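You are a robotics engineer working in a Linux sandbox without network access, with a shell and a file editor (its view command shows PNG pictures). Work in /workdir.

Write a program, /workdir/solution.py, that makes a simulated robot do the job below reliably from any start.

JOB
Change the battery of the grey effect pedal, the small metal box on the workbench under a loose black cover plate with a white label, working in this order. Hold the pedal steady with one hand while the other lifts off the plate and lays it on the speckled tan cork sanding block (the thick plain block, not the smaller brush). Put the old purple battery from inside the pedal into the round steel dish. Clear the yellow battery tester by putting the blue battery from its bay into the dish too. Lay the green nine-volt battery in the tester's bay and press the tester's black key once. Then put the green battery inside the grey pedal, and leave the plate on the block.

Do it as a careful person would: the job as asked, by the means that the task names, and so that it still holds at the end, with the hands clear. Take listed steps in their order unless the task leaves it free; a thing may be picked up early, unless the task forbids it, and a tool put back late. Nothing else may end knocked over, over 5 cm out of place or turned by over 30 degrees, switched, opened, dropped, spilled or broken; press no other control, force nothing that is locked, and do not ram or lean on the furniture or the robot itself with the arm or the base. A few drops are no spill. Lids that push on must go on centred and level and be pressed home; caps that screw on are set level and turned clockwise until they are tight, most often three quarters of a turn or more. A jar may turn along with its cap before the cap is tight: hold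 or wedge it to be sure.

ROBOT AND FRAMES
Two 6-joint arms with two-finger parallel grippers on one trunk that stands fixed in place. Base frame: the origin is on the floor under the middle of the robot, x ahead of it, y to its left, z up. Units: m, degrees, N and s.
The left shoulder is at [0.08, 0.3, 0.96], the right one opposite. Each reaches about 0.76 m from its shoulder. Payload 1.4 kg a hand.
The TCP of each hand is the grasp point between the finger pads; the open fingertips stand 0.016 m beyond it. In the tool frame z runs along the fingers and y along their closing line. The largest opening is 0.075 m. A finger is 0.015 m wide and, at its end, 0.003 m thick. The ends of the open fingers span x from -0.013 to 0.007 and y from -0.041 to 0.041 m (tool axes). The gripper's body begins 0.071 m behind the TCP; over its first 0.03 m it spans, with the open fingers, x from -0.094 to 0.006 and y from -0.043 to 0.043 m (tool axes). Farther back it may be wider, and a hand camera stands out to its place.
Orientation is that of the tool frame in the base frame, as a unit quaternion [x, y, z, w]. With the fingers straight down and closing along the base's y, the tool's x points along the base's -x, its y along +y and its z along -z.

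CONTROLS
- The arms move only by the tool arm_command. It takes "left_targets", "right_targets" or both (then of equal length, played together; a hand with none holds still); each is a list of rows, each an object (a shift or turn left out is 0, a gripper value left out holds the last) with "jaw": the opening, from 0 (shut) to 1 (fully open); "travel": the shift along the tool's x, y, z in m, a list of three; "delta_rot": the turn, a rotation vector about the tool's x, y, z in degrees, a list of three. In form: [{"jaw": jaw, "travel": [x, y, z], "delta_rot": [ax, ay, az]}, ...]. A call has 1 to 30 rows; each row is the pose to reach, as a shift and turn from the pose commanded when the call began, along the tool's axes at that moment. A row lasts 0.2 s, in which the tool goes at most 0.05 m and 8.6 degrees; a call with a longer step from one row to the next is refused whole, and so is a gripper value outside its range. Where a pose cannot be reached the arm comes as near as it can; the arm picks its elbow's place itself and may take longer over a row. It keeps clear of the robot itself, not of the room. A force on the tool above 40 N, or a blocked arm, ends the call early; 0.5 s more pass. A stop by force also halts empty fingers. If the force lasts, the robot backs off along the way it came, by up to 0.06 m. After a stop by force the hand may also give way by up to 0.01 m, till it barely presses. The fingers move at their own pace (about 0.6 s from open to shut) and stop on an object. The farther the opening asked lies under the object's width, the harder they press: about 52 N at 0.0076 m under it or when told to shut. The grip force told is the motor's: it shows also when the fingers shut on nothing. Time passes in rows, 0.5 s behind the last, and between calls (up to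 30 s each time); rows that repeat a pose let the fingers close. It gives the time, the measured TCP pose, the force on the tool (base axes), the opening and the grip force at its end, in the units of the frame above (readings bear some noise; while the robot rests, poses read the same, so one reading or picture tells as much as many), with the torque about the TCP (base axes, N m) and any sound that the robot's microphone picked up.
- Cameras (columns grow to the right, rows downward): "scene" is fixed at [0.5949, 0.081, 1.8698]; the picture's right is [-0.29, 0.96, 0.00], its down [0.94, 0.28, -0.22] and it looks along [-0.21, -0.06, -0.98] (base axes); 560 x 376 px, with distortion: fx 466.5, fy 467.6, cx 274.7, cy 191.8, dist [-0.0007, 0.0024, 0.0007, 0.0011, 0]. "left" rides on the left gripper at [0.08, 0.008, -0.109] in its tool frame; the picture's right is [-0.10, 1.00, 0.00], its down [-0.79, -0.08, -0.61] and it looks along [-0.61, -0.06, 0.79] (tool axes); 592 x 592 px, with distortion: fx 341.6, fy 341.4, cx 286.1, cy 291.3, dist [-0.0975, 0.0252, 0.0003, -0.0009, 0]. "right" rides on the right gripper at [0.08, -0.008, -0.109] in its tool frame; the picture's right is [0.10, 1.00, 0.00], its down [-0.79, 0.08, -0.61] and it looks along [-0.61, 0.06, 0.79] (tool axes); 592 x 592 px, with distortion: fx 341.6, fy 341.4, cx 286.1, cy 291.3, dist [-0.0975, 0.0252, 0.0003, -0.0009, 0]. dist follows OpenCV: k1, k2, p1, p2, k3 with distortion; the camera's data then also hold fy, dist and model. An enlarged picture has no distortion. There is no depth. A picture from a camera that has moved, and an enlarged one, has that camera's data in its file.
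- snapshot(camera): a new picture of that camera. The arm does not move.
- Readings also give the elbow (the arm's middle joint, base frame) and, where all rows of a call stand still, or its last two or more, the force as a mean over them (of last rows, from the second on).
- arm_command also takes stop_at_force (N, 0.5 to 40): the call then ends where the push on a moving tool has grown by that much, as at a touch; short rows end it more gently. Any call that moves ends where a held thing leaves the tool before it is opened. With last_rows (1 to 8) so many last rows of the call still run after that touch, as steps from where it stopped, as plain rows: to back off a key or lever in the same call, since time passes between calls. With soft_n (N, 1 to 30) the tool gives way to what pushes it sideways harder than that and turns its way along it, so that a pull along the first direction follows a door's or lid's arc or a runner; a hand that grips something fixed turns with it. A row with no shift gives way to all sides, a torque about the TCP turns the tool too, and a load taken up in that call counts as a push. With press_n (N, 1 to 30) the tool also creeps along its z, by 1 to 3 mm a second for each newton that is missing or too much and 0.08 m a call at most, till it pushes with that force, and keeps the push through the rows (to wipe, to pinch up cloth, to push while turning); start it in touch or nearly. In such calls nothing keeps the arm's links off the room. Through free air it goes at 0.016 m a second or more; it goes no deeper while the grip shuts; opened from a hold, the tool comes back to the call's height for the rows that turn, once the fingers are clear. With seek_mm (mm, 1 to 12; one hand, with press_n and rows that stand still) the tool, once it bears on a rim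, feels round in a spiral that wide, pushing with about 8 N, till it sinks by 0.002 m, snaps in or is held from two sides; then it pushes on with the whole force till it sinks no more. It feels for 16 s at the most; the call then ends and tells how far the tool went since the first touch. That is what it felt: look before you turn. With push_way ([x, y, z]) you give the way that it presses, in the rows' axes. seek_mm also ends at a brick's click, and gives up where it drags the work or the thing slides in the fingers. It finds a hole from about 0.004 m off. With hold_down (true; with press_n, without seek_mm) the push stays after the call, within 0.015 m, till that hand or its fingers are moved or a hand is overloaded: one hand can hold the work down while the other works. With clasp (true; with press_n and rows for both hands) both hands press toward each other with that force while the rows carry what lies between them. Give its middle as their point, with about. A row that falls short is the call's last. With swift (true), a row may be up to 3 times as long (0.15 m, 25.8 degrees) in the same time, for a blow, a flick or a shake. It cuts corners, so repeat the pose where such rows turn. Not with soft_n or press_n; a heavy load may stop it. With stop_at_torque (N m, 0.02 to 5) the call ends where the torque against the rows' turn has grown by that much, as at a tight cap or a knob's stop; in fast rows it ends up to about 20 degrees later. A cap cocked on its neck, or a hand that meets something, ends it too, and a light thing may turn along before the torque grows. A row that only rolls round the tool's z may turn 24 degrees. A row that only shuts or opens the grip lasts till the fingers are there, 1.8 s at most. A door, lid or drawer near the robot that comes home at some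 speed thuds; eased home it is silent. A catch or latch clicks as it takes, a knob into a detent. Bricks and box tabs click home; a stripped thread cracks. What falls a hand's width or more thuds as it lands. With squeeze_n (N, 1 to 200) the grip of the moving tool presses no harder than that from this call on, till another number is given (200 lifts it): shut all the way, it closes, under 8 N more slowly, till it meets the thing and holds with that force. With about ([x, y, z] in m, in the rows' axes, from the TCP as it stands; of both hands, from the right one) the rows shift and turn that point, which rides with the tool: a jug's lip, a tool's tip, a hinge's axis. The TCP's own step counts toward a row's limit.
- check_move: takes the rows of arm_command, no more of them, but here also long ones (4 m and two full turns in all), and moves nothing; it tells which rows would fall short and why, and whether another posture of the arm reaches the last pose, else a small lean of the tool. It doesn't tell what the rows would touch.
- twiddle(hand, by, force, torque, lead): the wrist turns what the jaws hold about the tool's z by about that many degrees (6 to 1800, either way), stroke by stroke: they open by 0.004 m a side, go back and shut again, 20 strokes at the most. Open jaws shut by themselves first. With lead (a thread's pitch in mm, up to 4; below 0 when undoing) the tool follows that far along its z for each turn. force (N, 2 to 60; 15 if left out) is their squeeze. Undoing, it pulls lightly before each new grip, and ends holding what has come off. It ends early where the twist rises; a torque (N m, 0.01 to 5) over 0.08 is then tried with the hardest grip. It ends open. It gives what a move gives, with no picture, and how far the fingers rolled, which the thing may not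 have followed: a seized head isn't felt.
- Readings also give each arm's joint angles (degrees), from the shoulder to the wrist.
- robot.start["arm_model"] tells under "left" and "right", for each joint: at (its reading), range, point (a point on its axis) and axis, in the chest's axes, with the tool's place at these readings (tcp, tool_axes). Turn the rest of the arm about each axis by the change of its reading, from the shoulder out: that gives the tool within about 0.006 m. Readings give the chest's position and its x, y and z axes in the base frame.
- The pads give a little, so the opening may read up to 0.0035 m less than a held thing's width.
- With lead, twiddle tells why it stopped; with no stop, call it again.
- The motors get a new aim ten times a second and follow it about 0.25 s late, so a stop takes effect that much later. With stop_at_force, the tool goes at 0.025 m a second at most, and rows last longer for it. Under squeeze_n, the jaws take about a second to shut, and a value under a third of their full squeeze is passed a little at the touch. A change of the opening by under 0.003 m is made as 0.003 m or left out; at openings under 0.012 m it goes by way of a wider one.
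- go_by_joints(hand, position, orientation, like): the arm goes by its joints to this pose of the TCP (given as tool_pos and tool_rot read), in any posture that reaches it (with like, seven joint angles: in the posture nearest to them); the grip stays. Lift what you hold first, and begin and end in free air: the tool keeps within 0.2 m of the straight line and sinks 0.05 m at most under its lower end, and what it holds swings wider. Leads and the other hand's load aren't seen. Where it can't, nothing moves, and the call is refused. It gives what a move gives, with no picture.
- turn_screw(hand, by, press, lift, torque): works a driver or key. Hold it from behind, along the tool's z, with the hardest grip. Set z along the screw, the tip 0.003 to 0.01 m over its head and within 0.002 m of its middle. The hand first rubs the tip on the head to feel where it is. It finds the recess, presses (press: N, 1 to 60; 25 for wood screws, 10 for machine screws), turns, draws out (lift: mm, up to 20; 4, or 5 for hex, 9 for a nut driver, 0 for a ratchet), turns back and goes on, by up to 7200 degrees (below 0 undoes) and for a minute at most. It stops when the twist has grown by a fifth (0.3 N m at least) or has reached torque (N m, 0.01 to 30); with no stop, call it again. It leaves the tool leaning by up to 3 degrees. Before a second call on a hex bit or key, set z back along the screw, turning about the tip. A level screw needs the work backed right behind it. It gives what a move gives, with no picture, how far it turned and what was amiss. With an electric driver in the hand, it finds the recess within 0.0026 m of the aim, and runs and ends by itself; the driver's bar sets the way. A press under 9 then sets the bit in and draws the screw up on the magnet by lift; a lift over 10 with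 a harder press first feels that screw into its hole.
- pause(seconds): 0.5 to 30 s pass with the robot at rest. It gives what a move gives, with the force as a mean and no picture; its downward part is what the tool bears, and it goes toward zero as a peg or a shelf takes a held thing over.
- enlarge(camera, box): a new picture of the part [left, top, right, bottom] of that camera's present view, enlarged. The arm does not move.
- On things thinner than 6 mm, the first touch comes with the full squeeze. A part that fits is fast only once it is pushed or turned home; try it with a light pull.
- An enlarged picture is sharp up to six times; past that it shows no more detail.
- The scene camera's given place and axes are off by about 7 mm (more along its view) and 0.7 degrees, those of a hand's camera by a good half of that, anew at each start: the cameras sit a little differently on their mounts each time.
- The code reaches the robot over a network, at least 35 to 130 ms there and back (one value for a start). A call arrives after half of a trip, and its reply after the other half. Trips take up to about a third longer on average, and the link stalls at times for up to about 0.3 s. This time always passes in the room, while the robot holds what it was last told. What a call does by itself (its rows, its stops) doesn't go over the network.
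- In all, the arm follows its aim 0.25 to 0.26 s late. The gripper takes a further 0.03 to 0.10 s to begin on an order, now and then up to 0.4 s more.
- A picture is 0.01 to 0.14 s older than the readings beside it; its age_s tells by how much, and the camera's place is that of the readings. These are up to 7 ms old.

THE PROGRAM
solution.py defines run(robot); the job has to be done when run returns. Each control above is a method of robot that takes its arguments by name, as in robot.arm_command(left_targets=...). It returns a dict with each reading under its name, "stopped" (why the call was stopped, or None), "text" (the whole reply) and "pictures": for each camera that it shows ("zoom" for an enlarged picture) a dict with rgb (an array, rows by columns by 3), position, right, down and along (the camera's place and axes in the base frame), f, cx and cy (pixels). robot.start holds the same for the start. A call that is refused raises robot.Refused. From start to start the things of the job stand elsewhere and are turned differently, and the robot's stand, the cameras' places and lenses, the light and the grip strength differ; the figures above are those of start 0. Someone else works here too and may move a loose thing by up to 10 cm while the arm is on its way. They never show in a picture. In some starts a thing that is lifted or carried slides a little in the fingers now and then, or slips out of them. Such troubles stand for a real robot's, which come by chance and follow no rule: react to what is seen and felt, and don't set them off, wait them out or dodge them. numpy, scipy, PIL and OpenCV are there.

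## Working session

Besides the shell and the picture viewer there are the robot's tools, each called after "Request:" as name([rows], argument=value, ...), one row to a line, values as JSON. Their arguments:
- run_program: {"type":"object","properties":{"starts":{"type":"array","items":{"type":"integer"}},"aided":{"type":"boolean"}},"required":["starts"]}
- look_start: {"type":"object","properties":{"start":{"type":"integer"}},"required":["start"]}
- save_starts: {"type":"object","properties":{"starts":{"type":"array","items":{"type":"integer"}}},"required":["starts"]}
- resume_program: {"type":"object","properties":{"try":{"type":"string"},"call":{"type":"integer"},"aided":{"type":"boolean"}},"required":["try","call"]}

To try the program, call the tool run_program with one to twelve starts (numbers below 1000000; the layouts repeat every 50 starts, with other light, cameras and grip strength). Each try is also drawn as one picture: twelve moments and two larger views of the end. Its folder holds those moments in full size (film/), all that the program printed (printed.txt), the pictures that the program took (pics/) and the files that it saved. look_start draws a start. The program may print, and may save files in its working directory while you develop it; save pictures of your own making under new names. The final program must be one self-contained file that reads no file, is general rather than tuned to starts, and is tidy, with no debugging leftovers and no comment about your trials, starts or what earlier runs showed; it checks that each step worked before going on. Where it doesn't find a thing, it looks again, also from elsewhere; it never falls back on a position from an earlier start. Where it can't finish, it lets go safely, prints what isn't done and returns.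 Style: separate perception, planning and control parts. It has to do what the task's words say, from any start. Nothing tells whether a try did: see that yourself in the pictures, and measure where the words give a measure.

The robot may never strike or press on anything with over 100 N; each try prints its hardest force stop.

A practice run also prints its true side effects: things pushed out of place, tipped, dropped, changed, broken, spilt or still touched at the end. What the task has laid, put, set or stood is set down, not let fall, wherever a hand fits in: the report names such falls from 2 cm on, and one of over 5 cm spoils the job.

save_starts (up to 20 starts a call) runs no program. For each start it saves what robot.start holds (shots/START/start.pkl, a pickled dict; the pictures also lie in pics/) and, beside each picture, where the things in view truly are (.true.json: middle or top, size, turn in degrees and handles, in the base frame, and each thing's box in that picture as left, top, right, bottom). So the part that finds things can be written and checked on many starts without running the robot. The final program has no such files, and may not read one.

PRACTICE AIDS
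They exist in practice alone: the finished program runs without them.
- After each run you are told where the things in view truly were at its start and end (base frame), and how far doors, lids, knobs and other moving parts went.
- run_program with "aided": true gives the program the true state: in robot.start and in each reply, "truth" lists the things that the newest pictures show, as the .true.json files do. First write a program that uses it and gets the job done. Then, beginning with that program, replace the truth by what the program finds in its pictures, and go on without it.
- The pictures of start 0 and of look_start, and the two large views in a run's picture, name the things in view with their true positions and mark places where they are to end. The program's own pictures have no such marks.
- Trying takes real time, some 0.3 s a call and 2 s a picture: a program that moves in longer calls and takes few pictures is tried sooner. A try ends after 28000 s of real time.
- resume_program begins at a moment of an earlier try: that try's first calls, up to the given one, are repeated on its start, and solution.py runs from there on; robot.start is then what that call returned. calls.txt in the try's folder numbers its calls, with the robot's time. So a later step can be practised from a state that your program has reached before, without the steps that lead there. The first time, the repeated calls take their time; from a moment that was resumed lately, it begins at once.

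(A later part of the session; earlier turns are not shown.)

```bash
cd /workdir; ls; wc -l src/*.py dev/*.py; cat runs/010_start0/trace.txt | cut -c1-220 | head -300
```

```text
dev
pics
runs
shots
solution.py
src
start0
view
   100 src/10_geometry.py
   222 src/20_shapes.py
   283 src/30_vision.py
    79 src/32_search.py
   185 src/34_scene.py
   115 src/40_arm_model.py
   117 src/41_goals.py
   214 src/42_grasps.py
    80 src/60_drive.py
   153 src/62_hand.py
   281 src/70_job.py
    27 dev/base.py
    77 dev/dbg.py
    63 dev/dims.py
    14 dev/e1.py
    15 dev/e2.py
    24 dev/e3.py
    20 dev/e4.py
    26 dev/e5.py
    17 dev/e6.py
    32 dev/kin.py
    12 dev/log.py
    14 dev/mont.py
  1829 dev/sol.py
    16 dev/t1.py
    15 dev/t10.py
    24 dev/t11.py
     8 dev/t12.py
    13 dev/t13.py
    21 dev/t14.py
    19 dev/t2.py
     9 dev/t3.py
    17 dev/t4.py
    14 dev/t5.py
    16 dev/t6.py
    37 dev/t7.py
    42 dev/t8.py
    18 dev/t9.py
    28 dev/util.py
    35 dev/viz.py
  4331 total
   #1 t=3 left rows=10  [279.  300.2 999.6] w=75.0 g=0 F= [-0.6  0.8 -1.6] left joints allow a turn about the tool's z of=[120.0, -120.0]
   #2 t=5 right rows=10  [ 278.9 -301.  1001.2] w=75.0 g=0 F= [-3.4  1.  -3.7] right joints allow a turn about the tool's z of=[120.0, -120.0]
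   #3 t=7 left rows=4  [ 269.3  339.5 1061.2] w=75.0 g=0 F= [ 0.5 -1.3 -0.2] left joints allow a turn about the tool's z of=[110.0, -140.0]
   #4 t=8 right rows=4  [ 270.2 -340.4 1059.8] w=75.0 g=0 F= [-0.1  1.3 -1.6] right joints allow a turn about the tool's z of=[140.0, -110.0]
  survey #5 8.8s pla 0.22/206 e[-0.3 -7.5  0.5]-0 | ped 0.21/239 e[ 0.4 -8.8  0. ]1 | tes 0.18/236 e[ 2.7 -7.4  5. ]1 | blo 0.18/104 e[-0.9 -7.3 -0. ]-0 | dis 0.10/180 e[ 0.  -6.1  0.1] | pur 0.28/40 e[  -1.2 -158.5    8
   #6 t=20 left rows=12  [ 413.7  107.3 1040.1] w=75.0 g=0 F= [-3.7  2.4 -3. ] left joints allow a turn about the tool's z of=[130.0, -110.0]
  mount left True [  82.8    9.4 -115.2] 0.8496776223490999
  look #8 left 0.7s corr [ 0.8 -5.9 -0.8  2.4  0.6 -1.7] pla 0.80/198 e[-0.4 -7.7  0.4]-0 | ped 0.95/168 e[-0.8 -7.7  0. ]0 | blo 0.85/104 e[-1.  -7.4  0.1]-0 | dis 0.82/122 e[-0.9 -8.2  0. ] | blu? 0.00/14 e[ 1.9  0.  3
   #9 t=24 left rows=13  [ 270.7  346.8 1060.6] w=75.0 g=0 F= [2.5 0.5 1.5] left joints allow a turn about the tool's z of=[110.0, -140.0]
   #10 t=27 right rows=12  [ 412.4 -108.  1038.7] w=75.0 g=0 F= [-4.7 -2.5 -3.4] right joints allow a turn about the tool's z of=[110.0, -130.0]
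  mount right True [  81.6  -11.1 -117.8] 0.794465244501113
  look #12 right 0.7s corr [-2.  -5.2  4.6  1.8 -1.1 -0.4] pla 0.93/155 e[-0.5 -7.5  0.5]-0 | ped 0.96/135 e[-0.3 -7.4  0.1]0 | tes 0.89/111 e[-4.7 -6.9  5. ]0 | blo 0.87/104 e[-1.3 -8.1 -0. ]-1 | blu? 0.38/28 e[ 1.9  0.
INSPECT block
   #13 t=31 right rows=12  [ 271.5 -332.7 1056.5] w=75.0 g=0 F= [ 2.1 -0.4  2. ] right joints allow a turn about the tool's z of=[140.0, -120.0]
   #14 t=34 left rows=13  [ 436.7  133.2 1004.6] w=75.0 g=0 F= [-3.9  2.4 -2.7] left joints allow a turn about the tool's z of=[130.0, -110.0]
  look #15 left 1.3s corr [-0.8  0.5  0.8 -0.  -0.   0.1] pla 0.83/147 e[-0.5 -7.7  0.5]-0 | ped 0.92/136 e[-1.  -7.8  0.2]0 | blo 0.86/104 e[-0.8 -8.2 -0.1]0 | dis 0.78/135 e[-0.3 -7.4 -0. ] | pur 0.80/22 e[  -0.4 -157.
INSPECT pedal
   #16 t=39 left rows=13  [ 270.9  347.1 1059.8] w=75.0 g=0 F= [ 3.3 -1.2  3.9] left joints allow a turn about the tool's z of=[110.0, -140.0]
   #17 t=43 right rows=18  [484.   12.8 999.4] w=75.0 g=0 F= [-4.7 -4.9 -2.9] right joints allow a turn about the tool's z of=[100.0, -130.0]
  look #18 right 1.3s corr [-1.2 -0.1 -3.6 -0.2 -0.   0.1] pla 0.88/206 e[-0.9 -7.6  0.6]-0 | ped 0.89/137 e[ 0.1 -7.6  0.3]0 | tes 0.72/66 e[-5.  -6.4  4.9]1 | blo 0.85/78 e[-0.9 -8.7 -0.1]0 | dis 0.88/153 e[-0.5 -7.6 -
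   #19 t=45 right rows=1 jaw=22.0 [ 486.6   14.5 1001.1] w=22.0 g=0 F= [0.8 0.1 0.3] right joints allow a turn about the tool's z of=[100.0, -130.0]
 approach right pedal cost 1.51 at [572.  -14.1 935.2] yaw 45 pitch 45 roll -0 open 22
   #20 t=47 right rows=7  [575.6  -9.  958.1] w=22.0 g=0 F= [-2.7 -0.6  0.7] right joints allow a turn about the tool's z of=[130.0, -100.0]
  look #21 right 0.8s corr [-0.8  1.3  0.7 -0.1  0.1  0.3] pla 0.84/132 e[-0.6 -8.2  0.7]-1 | ped 0.87/117 e[ 0.  -6.2  0.5]0 | blo? 0.33/18 e[-0.9 -8.7 -0.1]0 | dis 0.72/144 e[-0.5 -8.6 -0.4]
   #22 t=49 right rows=2  [575.2  -7.9 946.9] w=22.0 g=0 F= [-1.7 -0.4  0.8] right joints allow a turn about the tool's z of=[130.0, -100.0]
  look #23 right 0.5s corr [ 0.7  0.  -0.3 -0.  -0.  -0. ] pla 0.86/131 e[-0.8 -8.3  0.7]-1 | ped 0.84/108 e[-0.  -5.6  0.6]0 | dis 0.66/134 e[-1.  -9.1 -0.5]
  steer miss [-0.   0.1  2.7  0.1] angle 0.4
   #24 t=51 right rows=5  [574.6  -8.3 929. ] w=22.0 g=0 F= [6.4 3.8 1.9] right joints allow a turn about the tool's z of=[130.0, -100.0]
  lowered; left over [0.6 0.4 2.8]
   #25 t=53 right rows=1 jaw=0.0 [575.2  -7.4 929.3] w=14.6 g=14 F= [2.3 1.1 1.5] right joints allow a turn about the tool's z of=[130.0, -100.0]
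MOVE plate
INSPECT block
   #26 t=56 left rows=13  [ 439.5  132.2 1004.4] w=75.0 g=0 F= [-5.1  1.9 -3. ] left joints allow a turn about the tool's z of=[130.0, -110.0]
  look #27 left 0.8s corr [-0.4 -0.3  0.1 -0.1  0.  -0. ] pla 0.85/149 e[-0.5 -8.   0.7]0 | ped 0.93/121 e[-0.4 -7.4  0.6]-0 | blo 0.85/104 e[-0.9 -8.5 -0.1]0 | dis 0.80/134 e[ 0.  -7.6 -0.5] | pur 0.81/22 e[   1.5 -155.
INSPECT plate
   #28 t=59 left rows=10  [ 471.8   36.1 1038.8] w=75.0 g=0 F= [-4.1  3.3 -2.7] left joints allow a turn about the tool's z of=[0.0, -100.0]
  look #29 left 1.3s corr [-0.6  1.4 -1.7 -0.1 -0.1 -0.3] pla 0.74/206 e[-0.4 -8.   0.6]0 | ped 0.93/149 e[-0.4 -7.8  0.8]-0 | tes 0.94/71 e[-4.5 -4.3  4.8]0 | blo 0.96/31 e[-0.7 -8.5 -0.1]0 | dis 0.92/110 e[-0.1 -8.  -0
 plan 0.1s left plate cost 3.54 at [435.3  21.6 939.3] yaw 2 pitch 30 roll -0 open 75 -> block [440.3 127.5 894.9]
 approach left plate cost 3.54 at [435.3  21.6 939.3] yaw 2 pitch 30 roll -0 open 75
   #30 t=64 left rows=13  [434.5  24.7 962.5] w=75.0 g=0 F= [-3.8  2.9 -1.4] left joints allow a turn about the tool's z of=[0.0, -70.0]
  look #31 left 1.2s corr [0.9 0.9 0.4 0.  0.2 0.1] pla 0.83/206 e[-0.5 -7.7  0.7]0 | ped 0.86/147 e[-0.2 -7.6  0.8]0 | tes 0.92/76 e[-6.1 -4.   4.6]0 | blo 0.88/101 e[-0.8 -8.4 -0.1]-0 | dis 0.73/109 e[-0.6 -8.5 -0.6] |
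   #32 t=66 left rows=2  [435.2  25.  960.2] w=75.0 g=0 F= [-4.   3.2 -1.5] left joints allow a turn about the tool's z of=[0.0, -70.0]
  look #33 left 1.1s corr [-0.3 -0.3  0.1 -0.   0.1 -0. ] pla 0.86/206 e[-0.4 -7.5  0.7]0 | ped 0.84/147 e[-0.1 -7.4  0.8]0 | tes 0.92/72 e[-6.3 -3.6  4.5]1 | blo 0.87/100 e[-0.7 -8.3 -0.1]-0 | dis 0.73/107 e[-0.6 -8.8 -
  steer miss [ 0.   0.6 -3.8  0. ] angle 0.3
   #34 t=69 left rows=5  [434.9  25.7 942. ] w=75.0 g=0 F= [-0.1  0.2  0.2] left joints allow a turn about the tool's z of=[0.0, -70.0]
  lowered; left over [ 1.  -0.7 -0.9]
   #35 t=70 left rows=1 jaw=0.0 [434.9  25.8 941.9] w=71.0 g=36 F= [-0.9 -0.1  0.8] left joints allow a turn about the tool's z of=[0.0, -70.0]
   #36 t=72 left rows=3  [431.6  28.6 960.5] w=71.0 g=35 F= [-4.4  3.8 -2.7] left joints allow a turn about the tool's z of=[0.0, -70.0]
  look #37 left 1.6s corr [ 0.1 -0.6 -0.1 -0.   0.1 -0.1] pla* 0.87/198 e[-0.  -7.4  0.2]0 | ped 0.83/86 e[-0.2 -7.3  0.9]-0 | tes 0.90/77 e[-6.2 -3.3  4.5]1 | blo 0.86/104 e[-0.6 -8.1 -0.1]-0 | dis 0.75/108 e[-0.9 -8.6 
     grip [-45.9  -0.1  38.8] yaw 2 pitch 29 roll 0 load tilt [-0.5  0.4]
 approach left block cost 0.01 at [385.6 106.  922.4] yaw 22 pitch 30 roll -0 open 75
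   #38 t=76 left rows=8  [384.4 108.9 960.1] w=71.0 g=36 F= [ 1.9 -2.4  0.5] left joints allow a turn about the tool's z of=[180.0, -60.0]
  look #39 left 0.5s corr [-0.1 -1.3  0.5  0.2  0.5 -0.3] pla* 0.90/197 e[ 0.6 -7.5  0.3]-0 | ped 0.89/141 e[-0.4 -7.6  0.8]0 | blo 0.62/59 e[-0.4 -8.2 -0.1]-0 | dis 0.77/101 e[-0.9 -7.9 -0.6]
     grip [-45.8  -0.1  38.9] yaw 21 pitch 30 roll -2 load tilt [ 0.2 -2.2]
   #40 t=77 left rows=3  [384.1 110.7 940.6] w=71.0 g=36 F= [-1.9  2.3  0. ] left joints allow a turn about the tool's z of=[180.0, -60.0]
  look #41 left 0.8s corr [ 0.2  0.2  1.   0.1 -0.   0. ] pla* 0.87/197 e[ 0.5 -7.7 -0. ]-1 | ped 0.88/121 e[-0.4 -7.4  0.8]0 | blo? 0.36/34 e[-0.4 -8.2 -0.1]-0 | dis 0.93/147 e[-1.3 -8.4 -0.7]
     grip [-45.5  -0.1  38.7] yaw 21 pitch 29 roll 0 load tilt [-1.2 -0.1]
  steer miss [-0.7  3.   2.1  0.1] angle 0.8
   #42 t=80 left rows=5  [386.9 110.3 924.1] w=71.0 g=36 F= [-1.5 -1.   1.4] left joints allow a turn about the tool's z of=[180.0, -60.0]
  lowered; left over [ 0.4  0.9 -1.2]
   #43 t=80 left rows=1 jaw=75.0 [387.2 111.3 922.6] w=75.0 g=0 F= [-2.3  0.9  1.4] left joints allow a turn about the tool's z of=[180.0, -60.0]
   #44 t=82 left rows=3  [388.4 111.  935.3] w=75.0 g=0 F= [ 0.  -0.4 -1.7] left joints allow a turn about the tool's z of=[180.0, -60.0]
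INSPECT plate
   #45 t=84 left rows=11  [ 440.3  133.5 1021.1] w=75.0 g=0 F= [-6.2  1.9 -3.1] left joints allow a turn about the tool's z of=[130.0, -110.0]
  look #46 left 0.8s corr [-0.6 -1.   0.2 -0.1 -0.6  0.5] pla 0.97/206 e[-0.4 -8.6  0.6]-0 | ped 0.94/205 e[-0.2 -7.8  0.9]0 | dis 0.87/148 e[-0.4 -7.5 -0.7] | pur 0.82/22 e[   1.8 -156.     7.1]176 | blu? 0.00/32 e[ 1.9
   #47 t=86 right rows=1 jaw=22.0 [574.3  -8.1 929.2] w=21.6 g=0 F= [-4.2 -2.2 -1.3] right joints allow a turn about the tool's z of=[130.0, -100.0]
   #48 t=87 right rows=3  [573.9  -8.2 945. ] w=21.6 g=0 F= [-4.3 -1.6 -1.3] right joints allow a turn about the tool's z of=[130.0, -100.0]
MOVE purple battery
INSPECT dish
   #49 t=92 right rows=21  [ 271.3 -334.3 1060.8] w=21.6 g=0 F= [2.4 0.9 1.7] right joints allow a turn about the tool's z of=[140.0, -120.0]
   #50 t=94 left rows=7  [ 569.7  204.7 1008. ] w=75.0 g=0 F= [-1.7 -0.4 -0.6] left joints allow a turn about the tool's z of=[120.0, -110.0]
  look #51 left 0.6s corr [-1.   0.1 -1.5 -0.1  0.4  0.2] pla 0.94/19 e[-0.4 -8.5  0.6]0 | ped 0.87/52 e[-0.6 -7.   0.9]0 | dis 0.85/180 e[-0.1 -7.7 -0.7]
INSPECT purple battery
   #52 t=98 left rows=14  [ 272.9  352.1 1061.4] w=75.0 g=0 F= [ 1.4 -0.3  2. ] left joints allow a turn about the tool's z of=[110.0, -140.0]
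   #53 t=102 right rows=14  [ 525.9 -130.8 1018.5] w=21.6 g=0 F= [-5.8 -3.3 -3.7] right joints allow a turn about the tool's z of=[110.0, -130.0]
  look #54 right 1.0s corr [-0.   0.2  2.1  0.  -0.2 -0.3] ped 0.91/177 e[-0.7 -5.8  0.9]0 | tes 0.89/151 e[-3.5 -5.   4.5]0 | pur 0.76/33 e[   0.  -155.4    8. ]176 | blu? 0.31/43 e[ 1.9  0.  31.5]-179 | gre 0.75/17 e[ 
   #55 t=106 right rows=14  [ 270.  -335.  1057.5] w=21.6 g=0 F= [1.5 0.9 1.6] right joints allow a turn about the tool's z of=[140.0, -110.0]
  survey #56 1.4s pla 0.73/206 e[-0.4 -8.5  0.6]0 | ped 0.94/250 e[-0.7 -5.8  0.9]0 | tes 0.81/198 e[-3.5 -5.   4.5]0 | dis 0.98/180 e[-0.1 -7.7 -0.7] | pur 0.99/25 e[   0.  -155.4    8. ]176 | blu 0.93/43 e[ 1.9  0.  31
 plan 2.8s right purple battery cost 1.41 at [ 540.5 -128.3  931.1] yaw -1 pitch 30 roll -0 open 62 -> bench [ 456. -164.  880.]
   #57 t=110 right rows=1 jaw=62.0 [ 270.  -335.1 1057.4] w=61.6 g=0 F= [0.3 0.6 0.4] right joints allow a turn about the tool's z of=[140.0, -110.0]
 approach right purple battery cost 1.41 at [ 540.5 -128.3  931.1] yaw -1 pitch 30 roll -0 open 62
   #58 t=114 right rows=15  [ 543.4 -124.4  964.2] w=61.6 g=0 F= [-3.3 -1.4  0.7] right joints allow a turn about the tool's z of=[100.0, -140.0]
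  look #59 right 0.8s corr [-1.4 -1.1  0.8 -0.3 -0.2 -0.1] ped 0.92/101 e[-0.8 -5.5  0.9]1 | tes 0.89/117 e[-3.8 -5.4  4.5]0 | pur 0.87/25 e[   0.7 -154.8    8. ]177 | blu? 0.37/39 e[ 1.9  0.  31.5]-179
   #60 t=115 right rows=2  [ 543.9 -122.6  958.6] w=61.6 g=0 F= [-2.7 -1.1  0. ] right joints allow a turn about the tool's z of=[100.0, -140.0]
  look #61 right 0.8s corr [ 0.2 -0.5  0.1 -0.  -0.  -0.1] ped 0.90/99 e[-1.  -5.3  1. ]1 | tes 0.89/111 e[-3.9 -5.3  4.4]0 | pur 0.85/25 e[   0.8 -154.6    8. ]177 | blu? 0.28/39 e[ 1.9  0.  31.5]-179
  steer miss [0.4 0.9 1.1 0.3] angle 0.3
   #62 t=118 right rows=5  [ 545.2 -122.5  946.3] w=61.6 g=0 F= [1.7 1.1 1.9] right joints allow a turn about the tool's z of=[100.0, -140.0]
  lowered; left over [-0.4  0.3 -4.6]
  look #63 right 0.9s corr [ 0.   0.3 -0.2 -0.  -0.  -0. ] ped 0.90/92 e[-0.8 -5.4  1. ]1 | tes 0.87/107 e[-4.1 -5.6  4.4]0 | pur 0.83/25 e[   1.3 -154.3    8.1]177 | blu? 0.38/39 e[ 1.9  0.  31.5]-179 | gre 0.81/16 e[-0
  steer miss [ 0.3  0.  -4.4  0.4] angle 0.4
   #64 t=120 right rows=2  [ 545.7 -121.9  942.9] w=61.6 g=0 F= [5.3 2.3 1.1] right joints allow a turn about the tool's z of=[100.0, -140.0]
  look #65 right 1.0s corr [-0.4  0.5 -0.4 -0.   0.   0. ] ped 0.90/95 e[-0.7 -5.7  1. ]1 | tes 0.84/105 e[-4.2 -5.7  4.3]0 | pur 0.82/25 e[   1.6 -154.5    8.1]177 | blu? 0.35/46 e[ 1.9  0.  31.5]-179 | gre 0.76/17 e[ 0
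  steer miss [-1.   0.2 -0.6  0.2] angle 0.2
   #66 t=122 right rows=5  [ 545.9 -123.5  925.6] w=61.6 g=0 F= [5.2 2.6 1.1] right joints allow a turn about the tool's z of=[100.0, -140.0]
  lowered; left over [-0.   0.6  0.7]
   #67 t=124 right rows=1 jaw=0.0 [ 546.  -123.1  925.3] w=43.8 g=36 F= [-1.2 -0.3  0.8] right joints allow a turn about the tool's z of=[100.0, -140.0]
   #68 t=126 right rows=8  [ 544.4 -123.3  974.5] w=43.8 g=36 F= [-13.5  -5.   -6.3] right joints allow a turn about the tool's z of=[100.0, -140.0]
  look #69 right 0.9s corr [-0.5  0.8  0.3  0.   0.   0.1] ped 0.93/107 e[-0.7 -5.9  1. ]0 | tes 0.91/114 e[-3.8 -5.9  4.3]-0 | dis? 0.45/21 e[-0.1 -7.7 -0.7] | pur* 0.57/33 e[  -0.5 -152.7   55.4]177 | blu? 0.37/18 e[  
     grip [ 5.2  1.4 20.4] yaw 0 pitch 30 roll 0 load tilt [-0.  89.7]
 approach right bench cost 0.00 at [ 452.  -168.   913.3] yaw 30 pitch 29 roll 0 open 52
   #70 t=129 right rows=7  [ 457.4 -162.8  970. ] w=43.8 g=36 F= [4.4 1.7 1.1] right joints allow a turn about the tool's z of=[130.0, -110.0]
  look #71 right 1.1s corr [ 1.1 -1.5  0.1  0.4 -0.3  0.8] pla 0.81/145 e[-0.1 -9.   0.6]1 | ped 0.84/171 e[-1.6 -6.6  0.9]0 | tes 0.81/142 e[-3.8 -7.2  4.3]0 | blo 0.87/30 e[-0.2 -8.6 -0.2]-1 | pur* 0.89/43 e[ -83.3 -18
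     grip [ 5.2  1.3 26.2] yaw 31 pitch 35 roll -1 load tilt [-1.4 56.9]
   #72 t=131 right rows=4  [ 453.1 -164.6  935.1] w=43.8 g=36 F= [-3.5 -1.  -1.8] right joints allow a turn about the tool's z of=[130.0, -110.0]
  look #73 right 1.0s corr [ 0.6 -1.2  0.5 -0.1 -0.  -0.1] pla 0.82/127 e[-0.  -9.5  0.5]1 | ped 0.83/123 e[-2.  -6.6  0.9]1 | tes 0.74/115 e[-4.1 -7.3  4.2]0 | blo 0.99/24 e[-0.3 -8.3 -0.1]-1 | pur* 0.89/43 e[ -90.5 -19
     grip [ 5.6  1.4 24.7] yaw 30 pitch 29 roll -0 load tilt [-0.9 63.5]
  steer miss [ 1.9  1.6 -1.2  0.2] angle 0.3
   #74 t=134 right rows=6  [ 453.2 -162.7  912.5] w=43.8 g=36 F= [ 0.9 -0.2  1.2] right joints allow a turn about the tool's z of=[130.0, -110.0]
  lowered; left over [0.3 0.6 0. ]
   #75 t=135 right rows=1 jaw=52.0 [ 452.9 -162.9  910.8] w=51.8 g=0 F= [-2.2 -1.4 -0.3] right joints allow a turn about the tool's z of=[130.0, -110.0]
   #76 t=136 right rows=3  [ 453.3 -162.8  920.4] w=51.8 g=0 F= [ 0.6 -0.1 -2.5] right joints allow a turn about the tool's z of=[130.0, -110.0]
< truncated lines 162-226 >
...7.1] w=61.8 g=0 F= [2.  0.5 1.2] right joints allow a turn about the tool's z of=[140.0, -110.0]
 approach right green battery cost 0.09 at [446.  -77.4 903.6] yaw 14 pitch 15 roll -0 open 62
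   #119 t=222 right rows=15  [451.8 -72.1 962.2] w=61.8 g=0 F= [-8.4 -5.3 -4.3] right joints allow a turn about the tool's z of=[100.0, -140.0]
  look #120 right 0.8s corr [-1.5 -0.6  0.4 -0.2 -0.1  0.1] pla 0.82/121 e[-1.5 -8.9  0.6]-0 | ped 0.93/172 e[-1. -7.  1.]0 | tes 0.89/133 e[-3.3 -5.7  3.9]1 | gre 0.99/39 e[ 0.6 -6.3  1. ]0
   #121 t=225 right rows=5  [450.3 -71.5 921.9] w=61.8 g=0 F= [-1.4 -0.3  0. ] right joints allow a turn about the tool's z of=[100.0, -130.0]
  look #122 right 0.9s corr [ 1.3 -0.8 -0.6  0.1  0.  -0.2] pla 0.88/76 e[-1.1 -8.8  0.7]-0 | ped 0.85/98 e[-1.  -6.6  1. ]1 | tes 0.89/79 e[-3.8 -5.7  3.9]1 | dis 0.61/78 e[-1.5 -7.8 -1.1] | gre 0.98/39 e[ 0.6 -6.2  1. 
  steer miss [-0.1 -1.2 -4.6 -0.1] angle 0.5
   #123 t=227 right rows=2  [449.4 -71.8 916.9] w=61.8 g=0 F= [2.4 0.8 2.6] right joints allow a turn about the tool's z of=[100.0, -140.0]
  look #124 right 0.6s corr [ 0.2  0.1  0.2 -0.   0.   0. ] pla 0.88/73 e[-0.8 -8.9  0.7]-0 | ped 0.87/86 e[-1.  -6.6  1. ]1 | tes 0.85/76 e[-4.1 -5.7  3.8]1 | dis 0.61/74 e[-1.7 -8.  -1.1] | gre 0.99/39 e[ 0.6 -6.   1. 
  steer miss [ 0.1 -0.5  0.3  0.1] angle 0.1
   #125 t=229 right rows=5  [449.3 -71.6 901.2] w=61.8 g=0 F= [-0.4  1.1  1.7] right joints allow a turn about the tool's z of=[100.0, -140.0]
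  lowered; left over [-0.5 -0.3 -1. ]
   #126 t=230 right rows=1 jaw=0.0 [448.2 -71.8 898.3] w=47.2 g=35 F= [-4.1 -2.  -0.6] right joints allow a turn about the tool's z of=[100.0, -140.0]
   #127 t=232 right rows=3  [447.4 -73.  916.4] w=47.2 g=36 F= [-2.4 -2.  -2.7] right joints allow a turn about the tool's z of=[100.0, -140.0]
  look #128 right 0.5s corr [-0.2 -0.1 -0.5  0.   0.1  0. ] pla 0.88/73 e[-0.7 -8.9  0.7]-0 | ped 0.77/99 e[-0.9 -6.3  1. ]1 | tes 0.78/120 e[-4.  -5.7  3.9]1 | dis 0.62/84 e[-1.7 -8.2 -1.2] | gre* 0.96/30 e[ 1.4 -6.2  0
     grip [-0.6 -0.  13.2] yaw 14 pitch 14 roll -0 load tilt [-0.2  0.4]
 approach right bench cost 0.00 at [ 452.6 -230.   901.1] yaw 30 pitch 15 roll 0 open 52
   #129 t=235 right rows=13  [ 456.2 -223.   960. ] w=47.2 g=36 F= [4.4 0.9 0.8] right joints allow a turn about the tool's z of=[140.0, -100.0]
  look #130 right 0.4s corr [-0.5  2.7  1.3  0.4 -0.6  0.3] ped 0.83/149 e[-1.4 -5.8  1.1]1 | tes 0.82/150 e[-3.4 -6.8  3.8]0 | gre* 0.86/29 e[ 2.5 -3.3  0.2]0
     grip [-1.   0.1 13.7] yaw 30 pitch 22 roll -2 load tilt [-2.4 -4.6]
   #131 t=237 right rows=5  [ 452.8 -227.   917.1] w=47.2 g=36 F= [-3.4 -0.6 -1.1] right joints allow a turn about the tool's z of=[140.0, -100.0]
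  look #132 right 0.3s corr [ 1.  -0.2 -0.1 -0.   0.2  0.1] ped 0.79/102 e[-1.3 -5.7  1.1]1 | tes 0.93/49 e[-3.8 -6.8  3.8]0 | gre* 0.96/29 e[ 2.3 -4.2  0.7]0
     grip [-0.6 -0.1 13.2] yaw 30 pitch 15 roll 0 load tilt [0.  1.2]
  steer miss [-0.1  0.7  0.1 -0.3] angle 0.4
   #133 t=240 right rows=6  [ 454.9 -227.2  897.1] w=47.2 g=35 F= [0.2 0.6 3.6] right joints allow a turn about the tool's z of=[140.0, -100.0]
  lowered; left over [-1.4  0.4 -1.4]
   #134 t=241 right rows=1 jaw=52.0 [ 455.3 -227.2  897.1] w=52.2 g=0 F= [0.8 1.5 2. ] right joints allow a turn about the tool's z of=[140.0, -100.0]
   #135 t=242 right rows=3  [ 455.4 -227.   911.8] w=52.2 g=0 F= [ 0.  -0.2 -3.1] right joints allow a turn about the tool's z of=[140.0, -100.0]
INSPECT green battery
   #136 t=244 right rows=9  [ 457.4 -224.9  995. ] w=52.2 g=0 F= [-3.  -0.6 -1.7] right joints allow a turn about the tool's z of=[110.0, -120.0]
  look #137 right 0.4s corr [-0.4 -2.1  0.3 -0.   0.1 -0.2] ped 0.90/134 e[-1.2 -5.8  1.1]1 | tes 0.78/123 e[-3.8 -6.1  3.8]0 | gre 0.99/39 e[ 1.6 -6.1  0.5]0
 plan 0.4s right green battery cost 1.40 at [ 455.8 -228.6  905.6] yaw 120 pitch -25 roll 0 open 40 -> tester [ 566.2 -156.1  896.8]
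   #138 t=246 right rows=1 jaw=40.0 [ 457.5 -225.8  994.8] w=40.0 g=0 F= [-3.4 -1.4 -1.4] right joints allow a turn about the tool's z of=[110.0, -120.0]
 approach right green battery cost 1.40 at [ 455.8 -228.6  905.6] yaw 120 pitch -25 roll 0 open 40
   #139 t=251 right rows=23  [ 461.8 -219.5  960.9] w=40.0 g=0 F= [2.6 2.3 0.6] right joints allow a turn about the tool's z of=[220.0, -20.0]
  look #140 right 0.5s corr [-2.5  1.2 -0.8  0.8  0.5 -0. ] ped 0.86/113 e[-1.7 -5.8  1.1]1 | tes 0.87/236 e[-1.2 -5.9  3.8]0 | gre 0.97/43 e[-0.  -6.5  0.5]0
   #141 t=253 right rows=5  [ 460.3 -220.9  921.4] w=40.0 g=0 F= [ 0.6 -0.6  0.9] right joints allow a turn about the tool's z of=[220.0, -20.0]
  look #142 right 0.5s corr [ 0.4 -0.3  0.4 -0.1  0.1  0. ] ped 0.66/44 e[-1.7 -5.7  1.1]1 | tes 0.85/87 e[-1.  -5.7  3.7]0 | gre 0.93/43 e[-0.5 -6.6  0.5]-0
  steer miss [ 2.6 -0.7 -3.  -0.6] angle 1.0
   #143 t=255 right rows=2  [ 456.3 -223.9  919.1] w=40.0 g=0 F= [-1.4 -2.2  0.2] right joints allow a turn about the tool's z of=[220.0, -20.0]
   #144 t=256 right rows=2  [ 458.3 -223.   919.4] w=40.0 g=0 F= [-1.3 -1.   0.7] right joints allow a turn about the tool's z of=[220.0, -20.0]
  look #145 right 0.4s corr [ 0.1  0.3  0.2 -0.1 -0.  -0.1] ped 0.97/37 e[-2.4 -5.6  1.1]1 | tes 0.85/85 e[-0.7 -5.9  3.7]0 | gre 0.88/43 e[-0.3 -6.6  0.5]-1
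  steer miss [-0.2 -0.1 -1.2 -0.3] angle 0.3
   #146 t=258 right rows=5  [ 459.5 -222.6  905.6] w=40.0 g=0 F= [0.1 0.6 1.9] right joints allow a turn about the tool's z of=[220.0, -20.0]
  lowered; left over [-1.  -0.4 -1.4]
   #147 t=259 right rows=1 jaw=0.0 [ 459.4 -223.   904.4] w=25.2 g=35 F= [2.2 1.7 1.5] right joints allow a turn about the tool's z of=[220.0, -20.0]
   #148 t=260 right rows=3  [ 458.4 -223.   921.2] w=25.2 g=35 F= [-3.7 -2.  -3.6] right joints allow a turn about the tool's z of=[220.0, -20.0]
  look #149 right 0.4s corr [-0.2 -0.3  0.5 -0.1  0.  -0. ] ped 0.98/21 e[-2.4 -5.3  1.2]1 | tes 0.85/85 e[-0.4 -5.8  3.6]0 | gre* 0.98/17 e[-0.9 -6.6  2. ]0
     grip [-5.7 -0.1 15.1] yaw 120 pitch -25 roll 0 load tilt [-1.2  0.1]
 approach right tester cost 1.28 at [ 549.5 -130.9  926.7] yaw -89 pitch -24 roll 7 open 30
   #150 t=268 right rows=30  [ 470.5 -158.4  973. ] w=25.2 g=35 F= [-6.5 -1.6 -3.9] right joints allow a turn about the tool's z of=[90.0, -150.0]
   #151 t=272 right rows=19  [ 553.2 -125.6  965.8] w=25.2 g=34 F= [ 1.3 -0.2  1.1] right joints allow a turn about the tool's z of=[20.0, -30.0]
  look #152 right 0.5s corr [-0.2 -1.6  0.3 -0.7 -0.1  0.6] ped 0.96/49 e[-1.8 -5.3  1.2]1 | tes 0.97/98 e[-1.  -5.6  3.7]0 | gre* 1.00/17 e[-0.9 -7.9  2.2]1
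     grip [-5.8 -0.3 15.3] yaw -89 pitch -24 roll 11 load tilt [ 0.4 10.5]
   #153 t=274 right rows=4  [ 552.1 -124.3  935.4] w=25.2 g=34 F= [2.9 0.6 1.3] right joints allow a turn about the tool's z of=[10.0, -40.0]
  look #154 right 0.5s corr [ 0.5 -0.4 -0.4 -0.1  0.  -0. ] ped 0.99/30 e[-1.8 -5.   1.2]1 | tes 0.98/119 e[-1.3 -5.5  3.7]0 | gre* 0.98/17 e[-1.1 -6.8  2.7]1
     grip [-5.3 -0.1 14.9] yaw -89 pitch -23 roll 8 load tilt [-0.1  7. ]
  steer miss [-1.4 -2.   3.4  0.2] angle 1.0
   #155 t=275 right rows=2  [ 549.9 -123.5  934. ] w=25.2 g=35 F= [5.6 1.5 1.6] right joints allow a turn about the tool's z of=[10.0, -40.0]
   #156 t=276 right rows=2  [ 549.8 -122.4  934.7] w=25.2 g=35 F= [0.9 0.  1.2] right joints allow a turn about the tool's z of=[20.0, -40.0]
   #157 t=277 right rows=2  [ 549.8 -122.2  934.7] w=25.2 g=34 F= [-2.4 -0.8 -1.1] right joints allow a turn about the tool's z of=[10.0, -40.0]
   #158 t=278 right rows=2  [ 549.9 -122.4  934.6] w=25.2 g=35 F= [-2.9  0.3 -0.7] right joints allow a turn about the tool's z of=[10.0, -40.0]
  look #159 right 0.5s corr [-0.3  0.4 -0.3 -0.   0.1 -0. ] ped 0.97/32 e[-1.8 -5.2  1.2]1 | tes 0.97/118 e[-1.1 -5.6  3.7]0 | gre* 0.94/17 e[-1.7 -7.1  3.7]2
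     grip [-4.7  0.1 14. ] yaw -89 pitch -24 roll 7 load tilt [1.4 5.6]
  steer miss [ 1.2  0.7  3.4 -0.1] angle 0.8
   #160 t=280 right rows=2  [ 550.3 -121.8  933.1] w=25.2 g=35 F= [4.9 0.6 0.9] right joints allow a turn about the tool's z of=[10.0, -40.0]
   #161 t=281 right rows=2  [ 551.7 -123.1  932.2] w=25.2 g=34 F= [-3.4  0.1 -0.7] right joints allow a turn about the tool's z of=[20.0, -40.0]
   #162 t=282 right rows=2  [ 549.3 -123.4  931.1] w=25.2 g=35 F= [-9.2 -0.3 -3.5] right joints allow a turn about the tool's z of=[20.0, -40.0]
   #163 t=283 right rows=2  [ 550.3 -123.5  931.7] w=25.2 g=35 F= [-1.3 -0.4  0.3] right joints allow a turn about the tool's z of=[10.0, -40.0]
  look #164 right 0.4s corr [ 0.2 -0.2 -0.  -0.1  0.  -0. ] ped 0.98/32 e[-1.8 -5.2  1.2]1 | tes 0.97/123 e[-1.2 -5.4  3.7]0 | gre* 0.99/17 e[-1.2 -6.4  4.5]2
     grip [-4.3  0.2 13.3] yaw -89 pitch -23 roll 7 load tilt [2.  5.3]
  steer miss [ 0.5 -0.7  5.6  0.1] angle 1.1
   #165 t=284 right rows=2  [ 551.  -123.2  932.1] w=25.2 g=35 F= [7.4 1.1 0.8] right joints allow a turn about the tool's z of=[20.0, -40.0]
  look #166 right 0.5s corr [-0.   0.3 -0.4 -0.   0.   0. ] ped 0.98/32 e[-1.8 -5.2  1.2]1 | tes 0.98/118 e[-1.2 -5.6  3.7]0 | gre* 0.99/17 e[-1.4 -6.8  4.5]3
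     grip [-4.4  0.2 13.4] yaw -89 pitch -24 roll 7 load tilt [1.1 5.5]
  steer miss [-0.1  0.   5.4  0.1] angle 0.7
   #167 t=286 right rows=2  [ 551.7 -123.3  934.4] w=25.2 g=35 F= [3.2 0.8 0.2] right joints allow a turn about the tool's z of=[20.0, -40.0]
   #168 t=287 right rows=2  [ 550.3 -123.5  934.6] w=25.2 g=35 F= [ 7.9  1.9 -0.5] right joints allow a turn about the tool's z of=[20.0, -40.0]
  look #169 right 0.3s corr [-0.2  0.2 -0.2 -0.   0.1 -0. ] ped 0.97/32 e[-1.8 -5.3  1.2]1 | tes 0.97/121 e[-1.  -5.7  3.7]0 | gre* 0.99/17 e[-1.2 -6.9  4.8]3
     grip [-4.4  0.3 13.4] yaw -89 pitch -24 roll 7 load tilt [1.3 5.7]
  steer miss [ 0.9 -0.   3.2  0.1] angle 0.6
   #170 t=289 right rows=5  [ 552.  -122.4  920.8] w=25.2 g=35 F= [8.  1.3 1.3] right joints allow a turn about the tool's z of=[20.0, -40.0]
  lowered; left over [-0.7 -1.  -4.5]
   #171 t=290 right rows=1 jaw=30.0 [ 551.8 -122.3  920.3] w=30.4 g=0 F= [-0.9 -0.4  0.2] right joints allow a turn about the tool's z of=[20.0, -50.0]
   #172 t=292 right rows=3  [ 553.1 -122.7  936.3] w=30.4 g=0 F= [-5.5 -0.3 -2. ] right joints allow a turn about the tool's z of=[20.0, -40.0]
INSPECT green battery
   #173 t=297 right rows=23  [ 531.2 -128.1 1013.3] w=30.4 g=0 F= [ 0.2 -0.9 -0.6] right joints allow a turn about the tool's z of=[110.0, -130.0]
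  look #174 right 0.7s corr [ 2.4  0.9  1.6  0.2 -0.2 -0. ] ped 0.90/167 e[-1.8 -5.3  1.2]1 | tes 0.90/220 e[-1.4 -5.6  3.7]1 | gre 0.90/39 e[-0.9 -6.2  4.3]1
   #175 t=299 right rows=1 jaw=0.0 [ 531.7 -129.2 1013.9] w=0.6 g=0 F= [-3.8 -1.2 -3.2] right joints allow a turn about the tool's z of=[110.0, -130.0]
 approach right tester cost 0.69 at [ 549.2 -190.9  932. ] yaw -0 pitch 25 roll -0 open 0
   #176 t=300 right rows=4  [ 551.3 -183.5  952.5] w=0.6 g=0 F= [5.7 0.9 0.4] right joints allow a turn about the tool's z of=[100.0, -130.0]
  look #177 right 0.5s corr [-1.4  1.2  0.9  0.1  0.3  0.2] tes 0.90/214 e[-1.5 -5.8  3.7]0 | gre 0.78/39 e[-0.4 -6.4  4.2]1
   #178 t=302 right rows=3  [ 551. -186.  935.] w=0.6 g=0 F= [-2.7  0.9  0. ] right joints allow a turn about the tool's z of=[100.0, -130.0]
  look #179 right 0.5s corr [ 0.1 -0.3  0.7  0.1  0.1  0. ] tes 0.90/208 e[-1.5 -5.7  3.7]0 | gre 0.63/39 e[-0.6 -6.4  4.2]1
  steer miss [-0.9  0.1 -2.5 -0.1] angle 0.7
   #180 t=304 right rows=5  [ 552.3 -185.8  923.5] w=0.6 g=0 F= [7.1 2.8 7. ] right joints allow a turn about the tool's z of=[100.0, -130.0] heard=click
  lowered; left over [-1.2 -1.1 -5.1]
  look #181 right 0.3s corr [-0.2 -0.1  0.1 -0.   0.1  0. ] tes 0.88/199 e[-1.5 -5.8  3.7]0 | gre 0.63/39 e[-0.4 -6.3  4.2]0
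   #182 t=306 right rows=3  [ 553.5 -185.8  943.3] w=0.6 g=0 F= [-7.3 -0.4 -0.9] right joints allow a turn about the tool's z of=[100.0, -130.0]
MOVE green battery
INSPECT pedal
   #183 t=310 right rows=16  [ 271.9 -333.6 1049.4] w=0.6 g=0 F= [2.5 1.5 2.7] right joints allow a turn about the tool's z of=[140.0, -120.0]
   #184 t=314 left rows=18  [ 494.6   29.2 1015.1] w=30.2 g=0 F= [-6.4  4.5 -4. ] left joints allow a turn about the tool's z of=[130.0, -100.0]
  look #185 left 1.1s corr [ 0.2 -1.1 -0.5 -0.5  0.1  0. ] pla 0.97/36 e[-1.4 -8.3  0.7]-0 | ped 0.93/250 e[-1.  -7.6  1.3]0 | tes 0.87/236 e[-2.  -4.6  3.6]1 | dis 0.96/93 e[-1.1 -6.9 -1.1] | pur? 0.02/21 e[ 71.9 191.4 
INSPECT green battery
   #186 t=319 left rows=18  [ 274.4  351.3 1063.3] w=30.2 g=0 F= [2.8 0.3 2.8] left joints allow a turn about the tool's z of=[110.0, -140.0]
   #187 t=322 right rows=14  [ 532.1 -131.9 1002.9] w=0.6 g=0 F= [-6.8 -3.2 -2.9] right joints allow a turn about the tool's z of=[110.0, -130.0]
  look #188 right 0.4s corr [ 1.2 -1.4 -1.6 -0.1 -0.4 -0.1] ped 0.84/146 e[-1.6 -5.7  1.4]0 | tes 0.90/220 e[-1.5 -5.8  3.5]1 | gre 0.89/39 e[-0.7 -7.1  4.2]1
 plan 0.1s right green battery cost 4.92 at [ 545.6 -132.3  926.1] yaw 2 pitch 45 roll 0 open 56 -> pedal [516.4  21.3 905.4]
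   #189 t=325 right rows=1 jaw=56.0 [ 532.2 -132.4 1003.1] w=56.0 g=0 F= [-1.   0.4 -0.7] right joints allow a turn about the tool's z of=[110.0, -130.0]
 approach right green battery cost 4.92 at [ 545.6 -132.3  926.1] yaw 2 pitch 45 roll 0 open 56
   #190 t=326 right rows=5  [ 548.1 -127.5  948.3] w=56.0 g=0 F= [5.  2.5 0. ] right joints allow a turn about the tool's z of=[100.0, -130.0]
  look #191 right 1.5s corr [-1.  -0.5 -0.8 -0.5 -0.2 -0. ] ped 0.89/78 e[-1.4 -5.3  1.6]1 | tes 0.74/220 e[-1.6 -6.1  3.4]1 | gre? 0.05/43 e[-0.7 -7.1  4.2]1
PRINT the green battery is not where it was; trying again
   #192 t=329 left rows=2  [ 274.1  350.7 1072.9] w=30.2 g=0 F= [-1.2 -0.1 -2.5] left joints allow a turn about the tool's z of=[110.0, -140.0]
   #193 t=330 right rows=2  [ 547.6 -127.6  948.4] w=56.0 g=0 F= [ 1.3  0.7 -1.9] right joints allow a turn about the tool's z of=[100.0, -130.0]
INSPECT green battery
   #194 t=332 right rows=8  [ 530.4 -131.3 1006.7] w=56.0 g=0 F= [-4.7 -0.7 -2.8] right joints allow a turn about the tool's z of=[110.0, -130.0]
  look #195 right 0.4s corr [0.  2.3 0.6 0.5 0.2 0.1] ped 0.87/156 e[-1.6 -5.8  1.6]0 | tes 0.90/220 e[-1.4 -6.1  3.4]1 | gre 0.88/39 e[-0.7 -7.1  4.1]0
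 plan 0.1s right green battery cost 4.85 at [ 545.6 -132.3  926.1] yaw 1 pitch 45 roll 0 open 56 -> pedal [516.4  21.2 905.6]
 approach right green battery cost 4.85 at [ 545.6 -132.3  926.1] yaw 1 pitch 45 roll 0 open 56
   #196 t=334 right rows=6  [ 550.1 -128.8  950.7] w=56.0 g=0 F= [5.  1.9 0.7] right joints allow a turn about the tool's z of=[100.0, -130.0]
  look #197 right 1.9s corr [-0.  -2.3 -0.3 -0.4 -0.2 -0.3] ped 0.84/74 e[-1.5 -5.4  1.7]1 | tes 0.75/220 e[-1.5 -5.9  3.3]1 | gre? 0.04/43 e[-0.7 -7.1  4.1]0
PRINT the green battery is not where it was; trying again
   #198 t=337 left rows=2  [ 274.   350.9 1073.4] w=30.2 g=0 F= [ 0.   0.1 -1.7] left joints allow a turn about the tool's z of=[110.0, -140.0]
```

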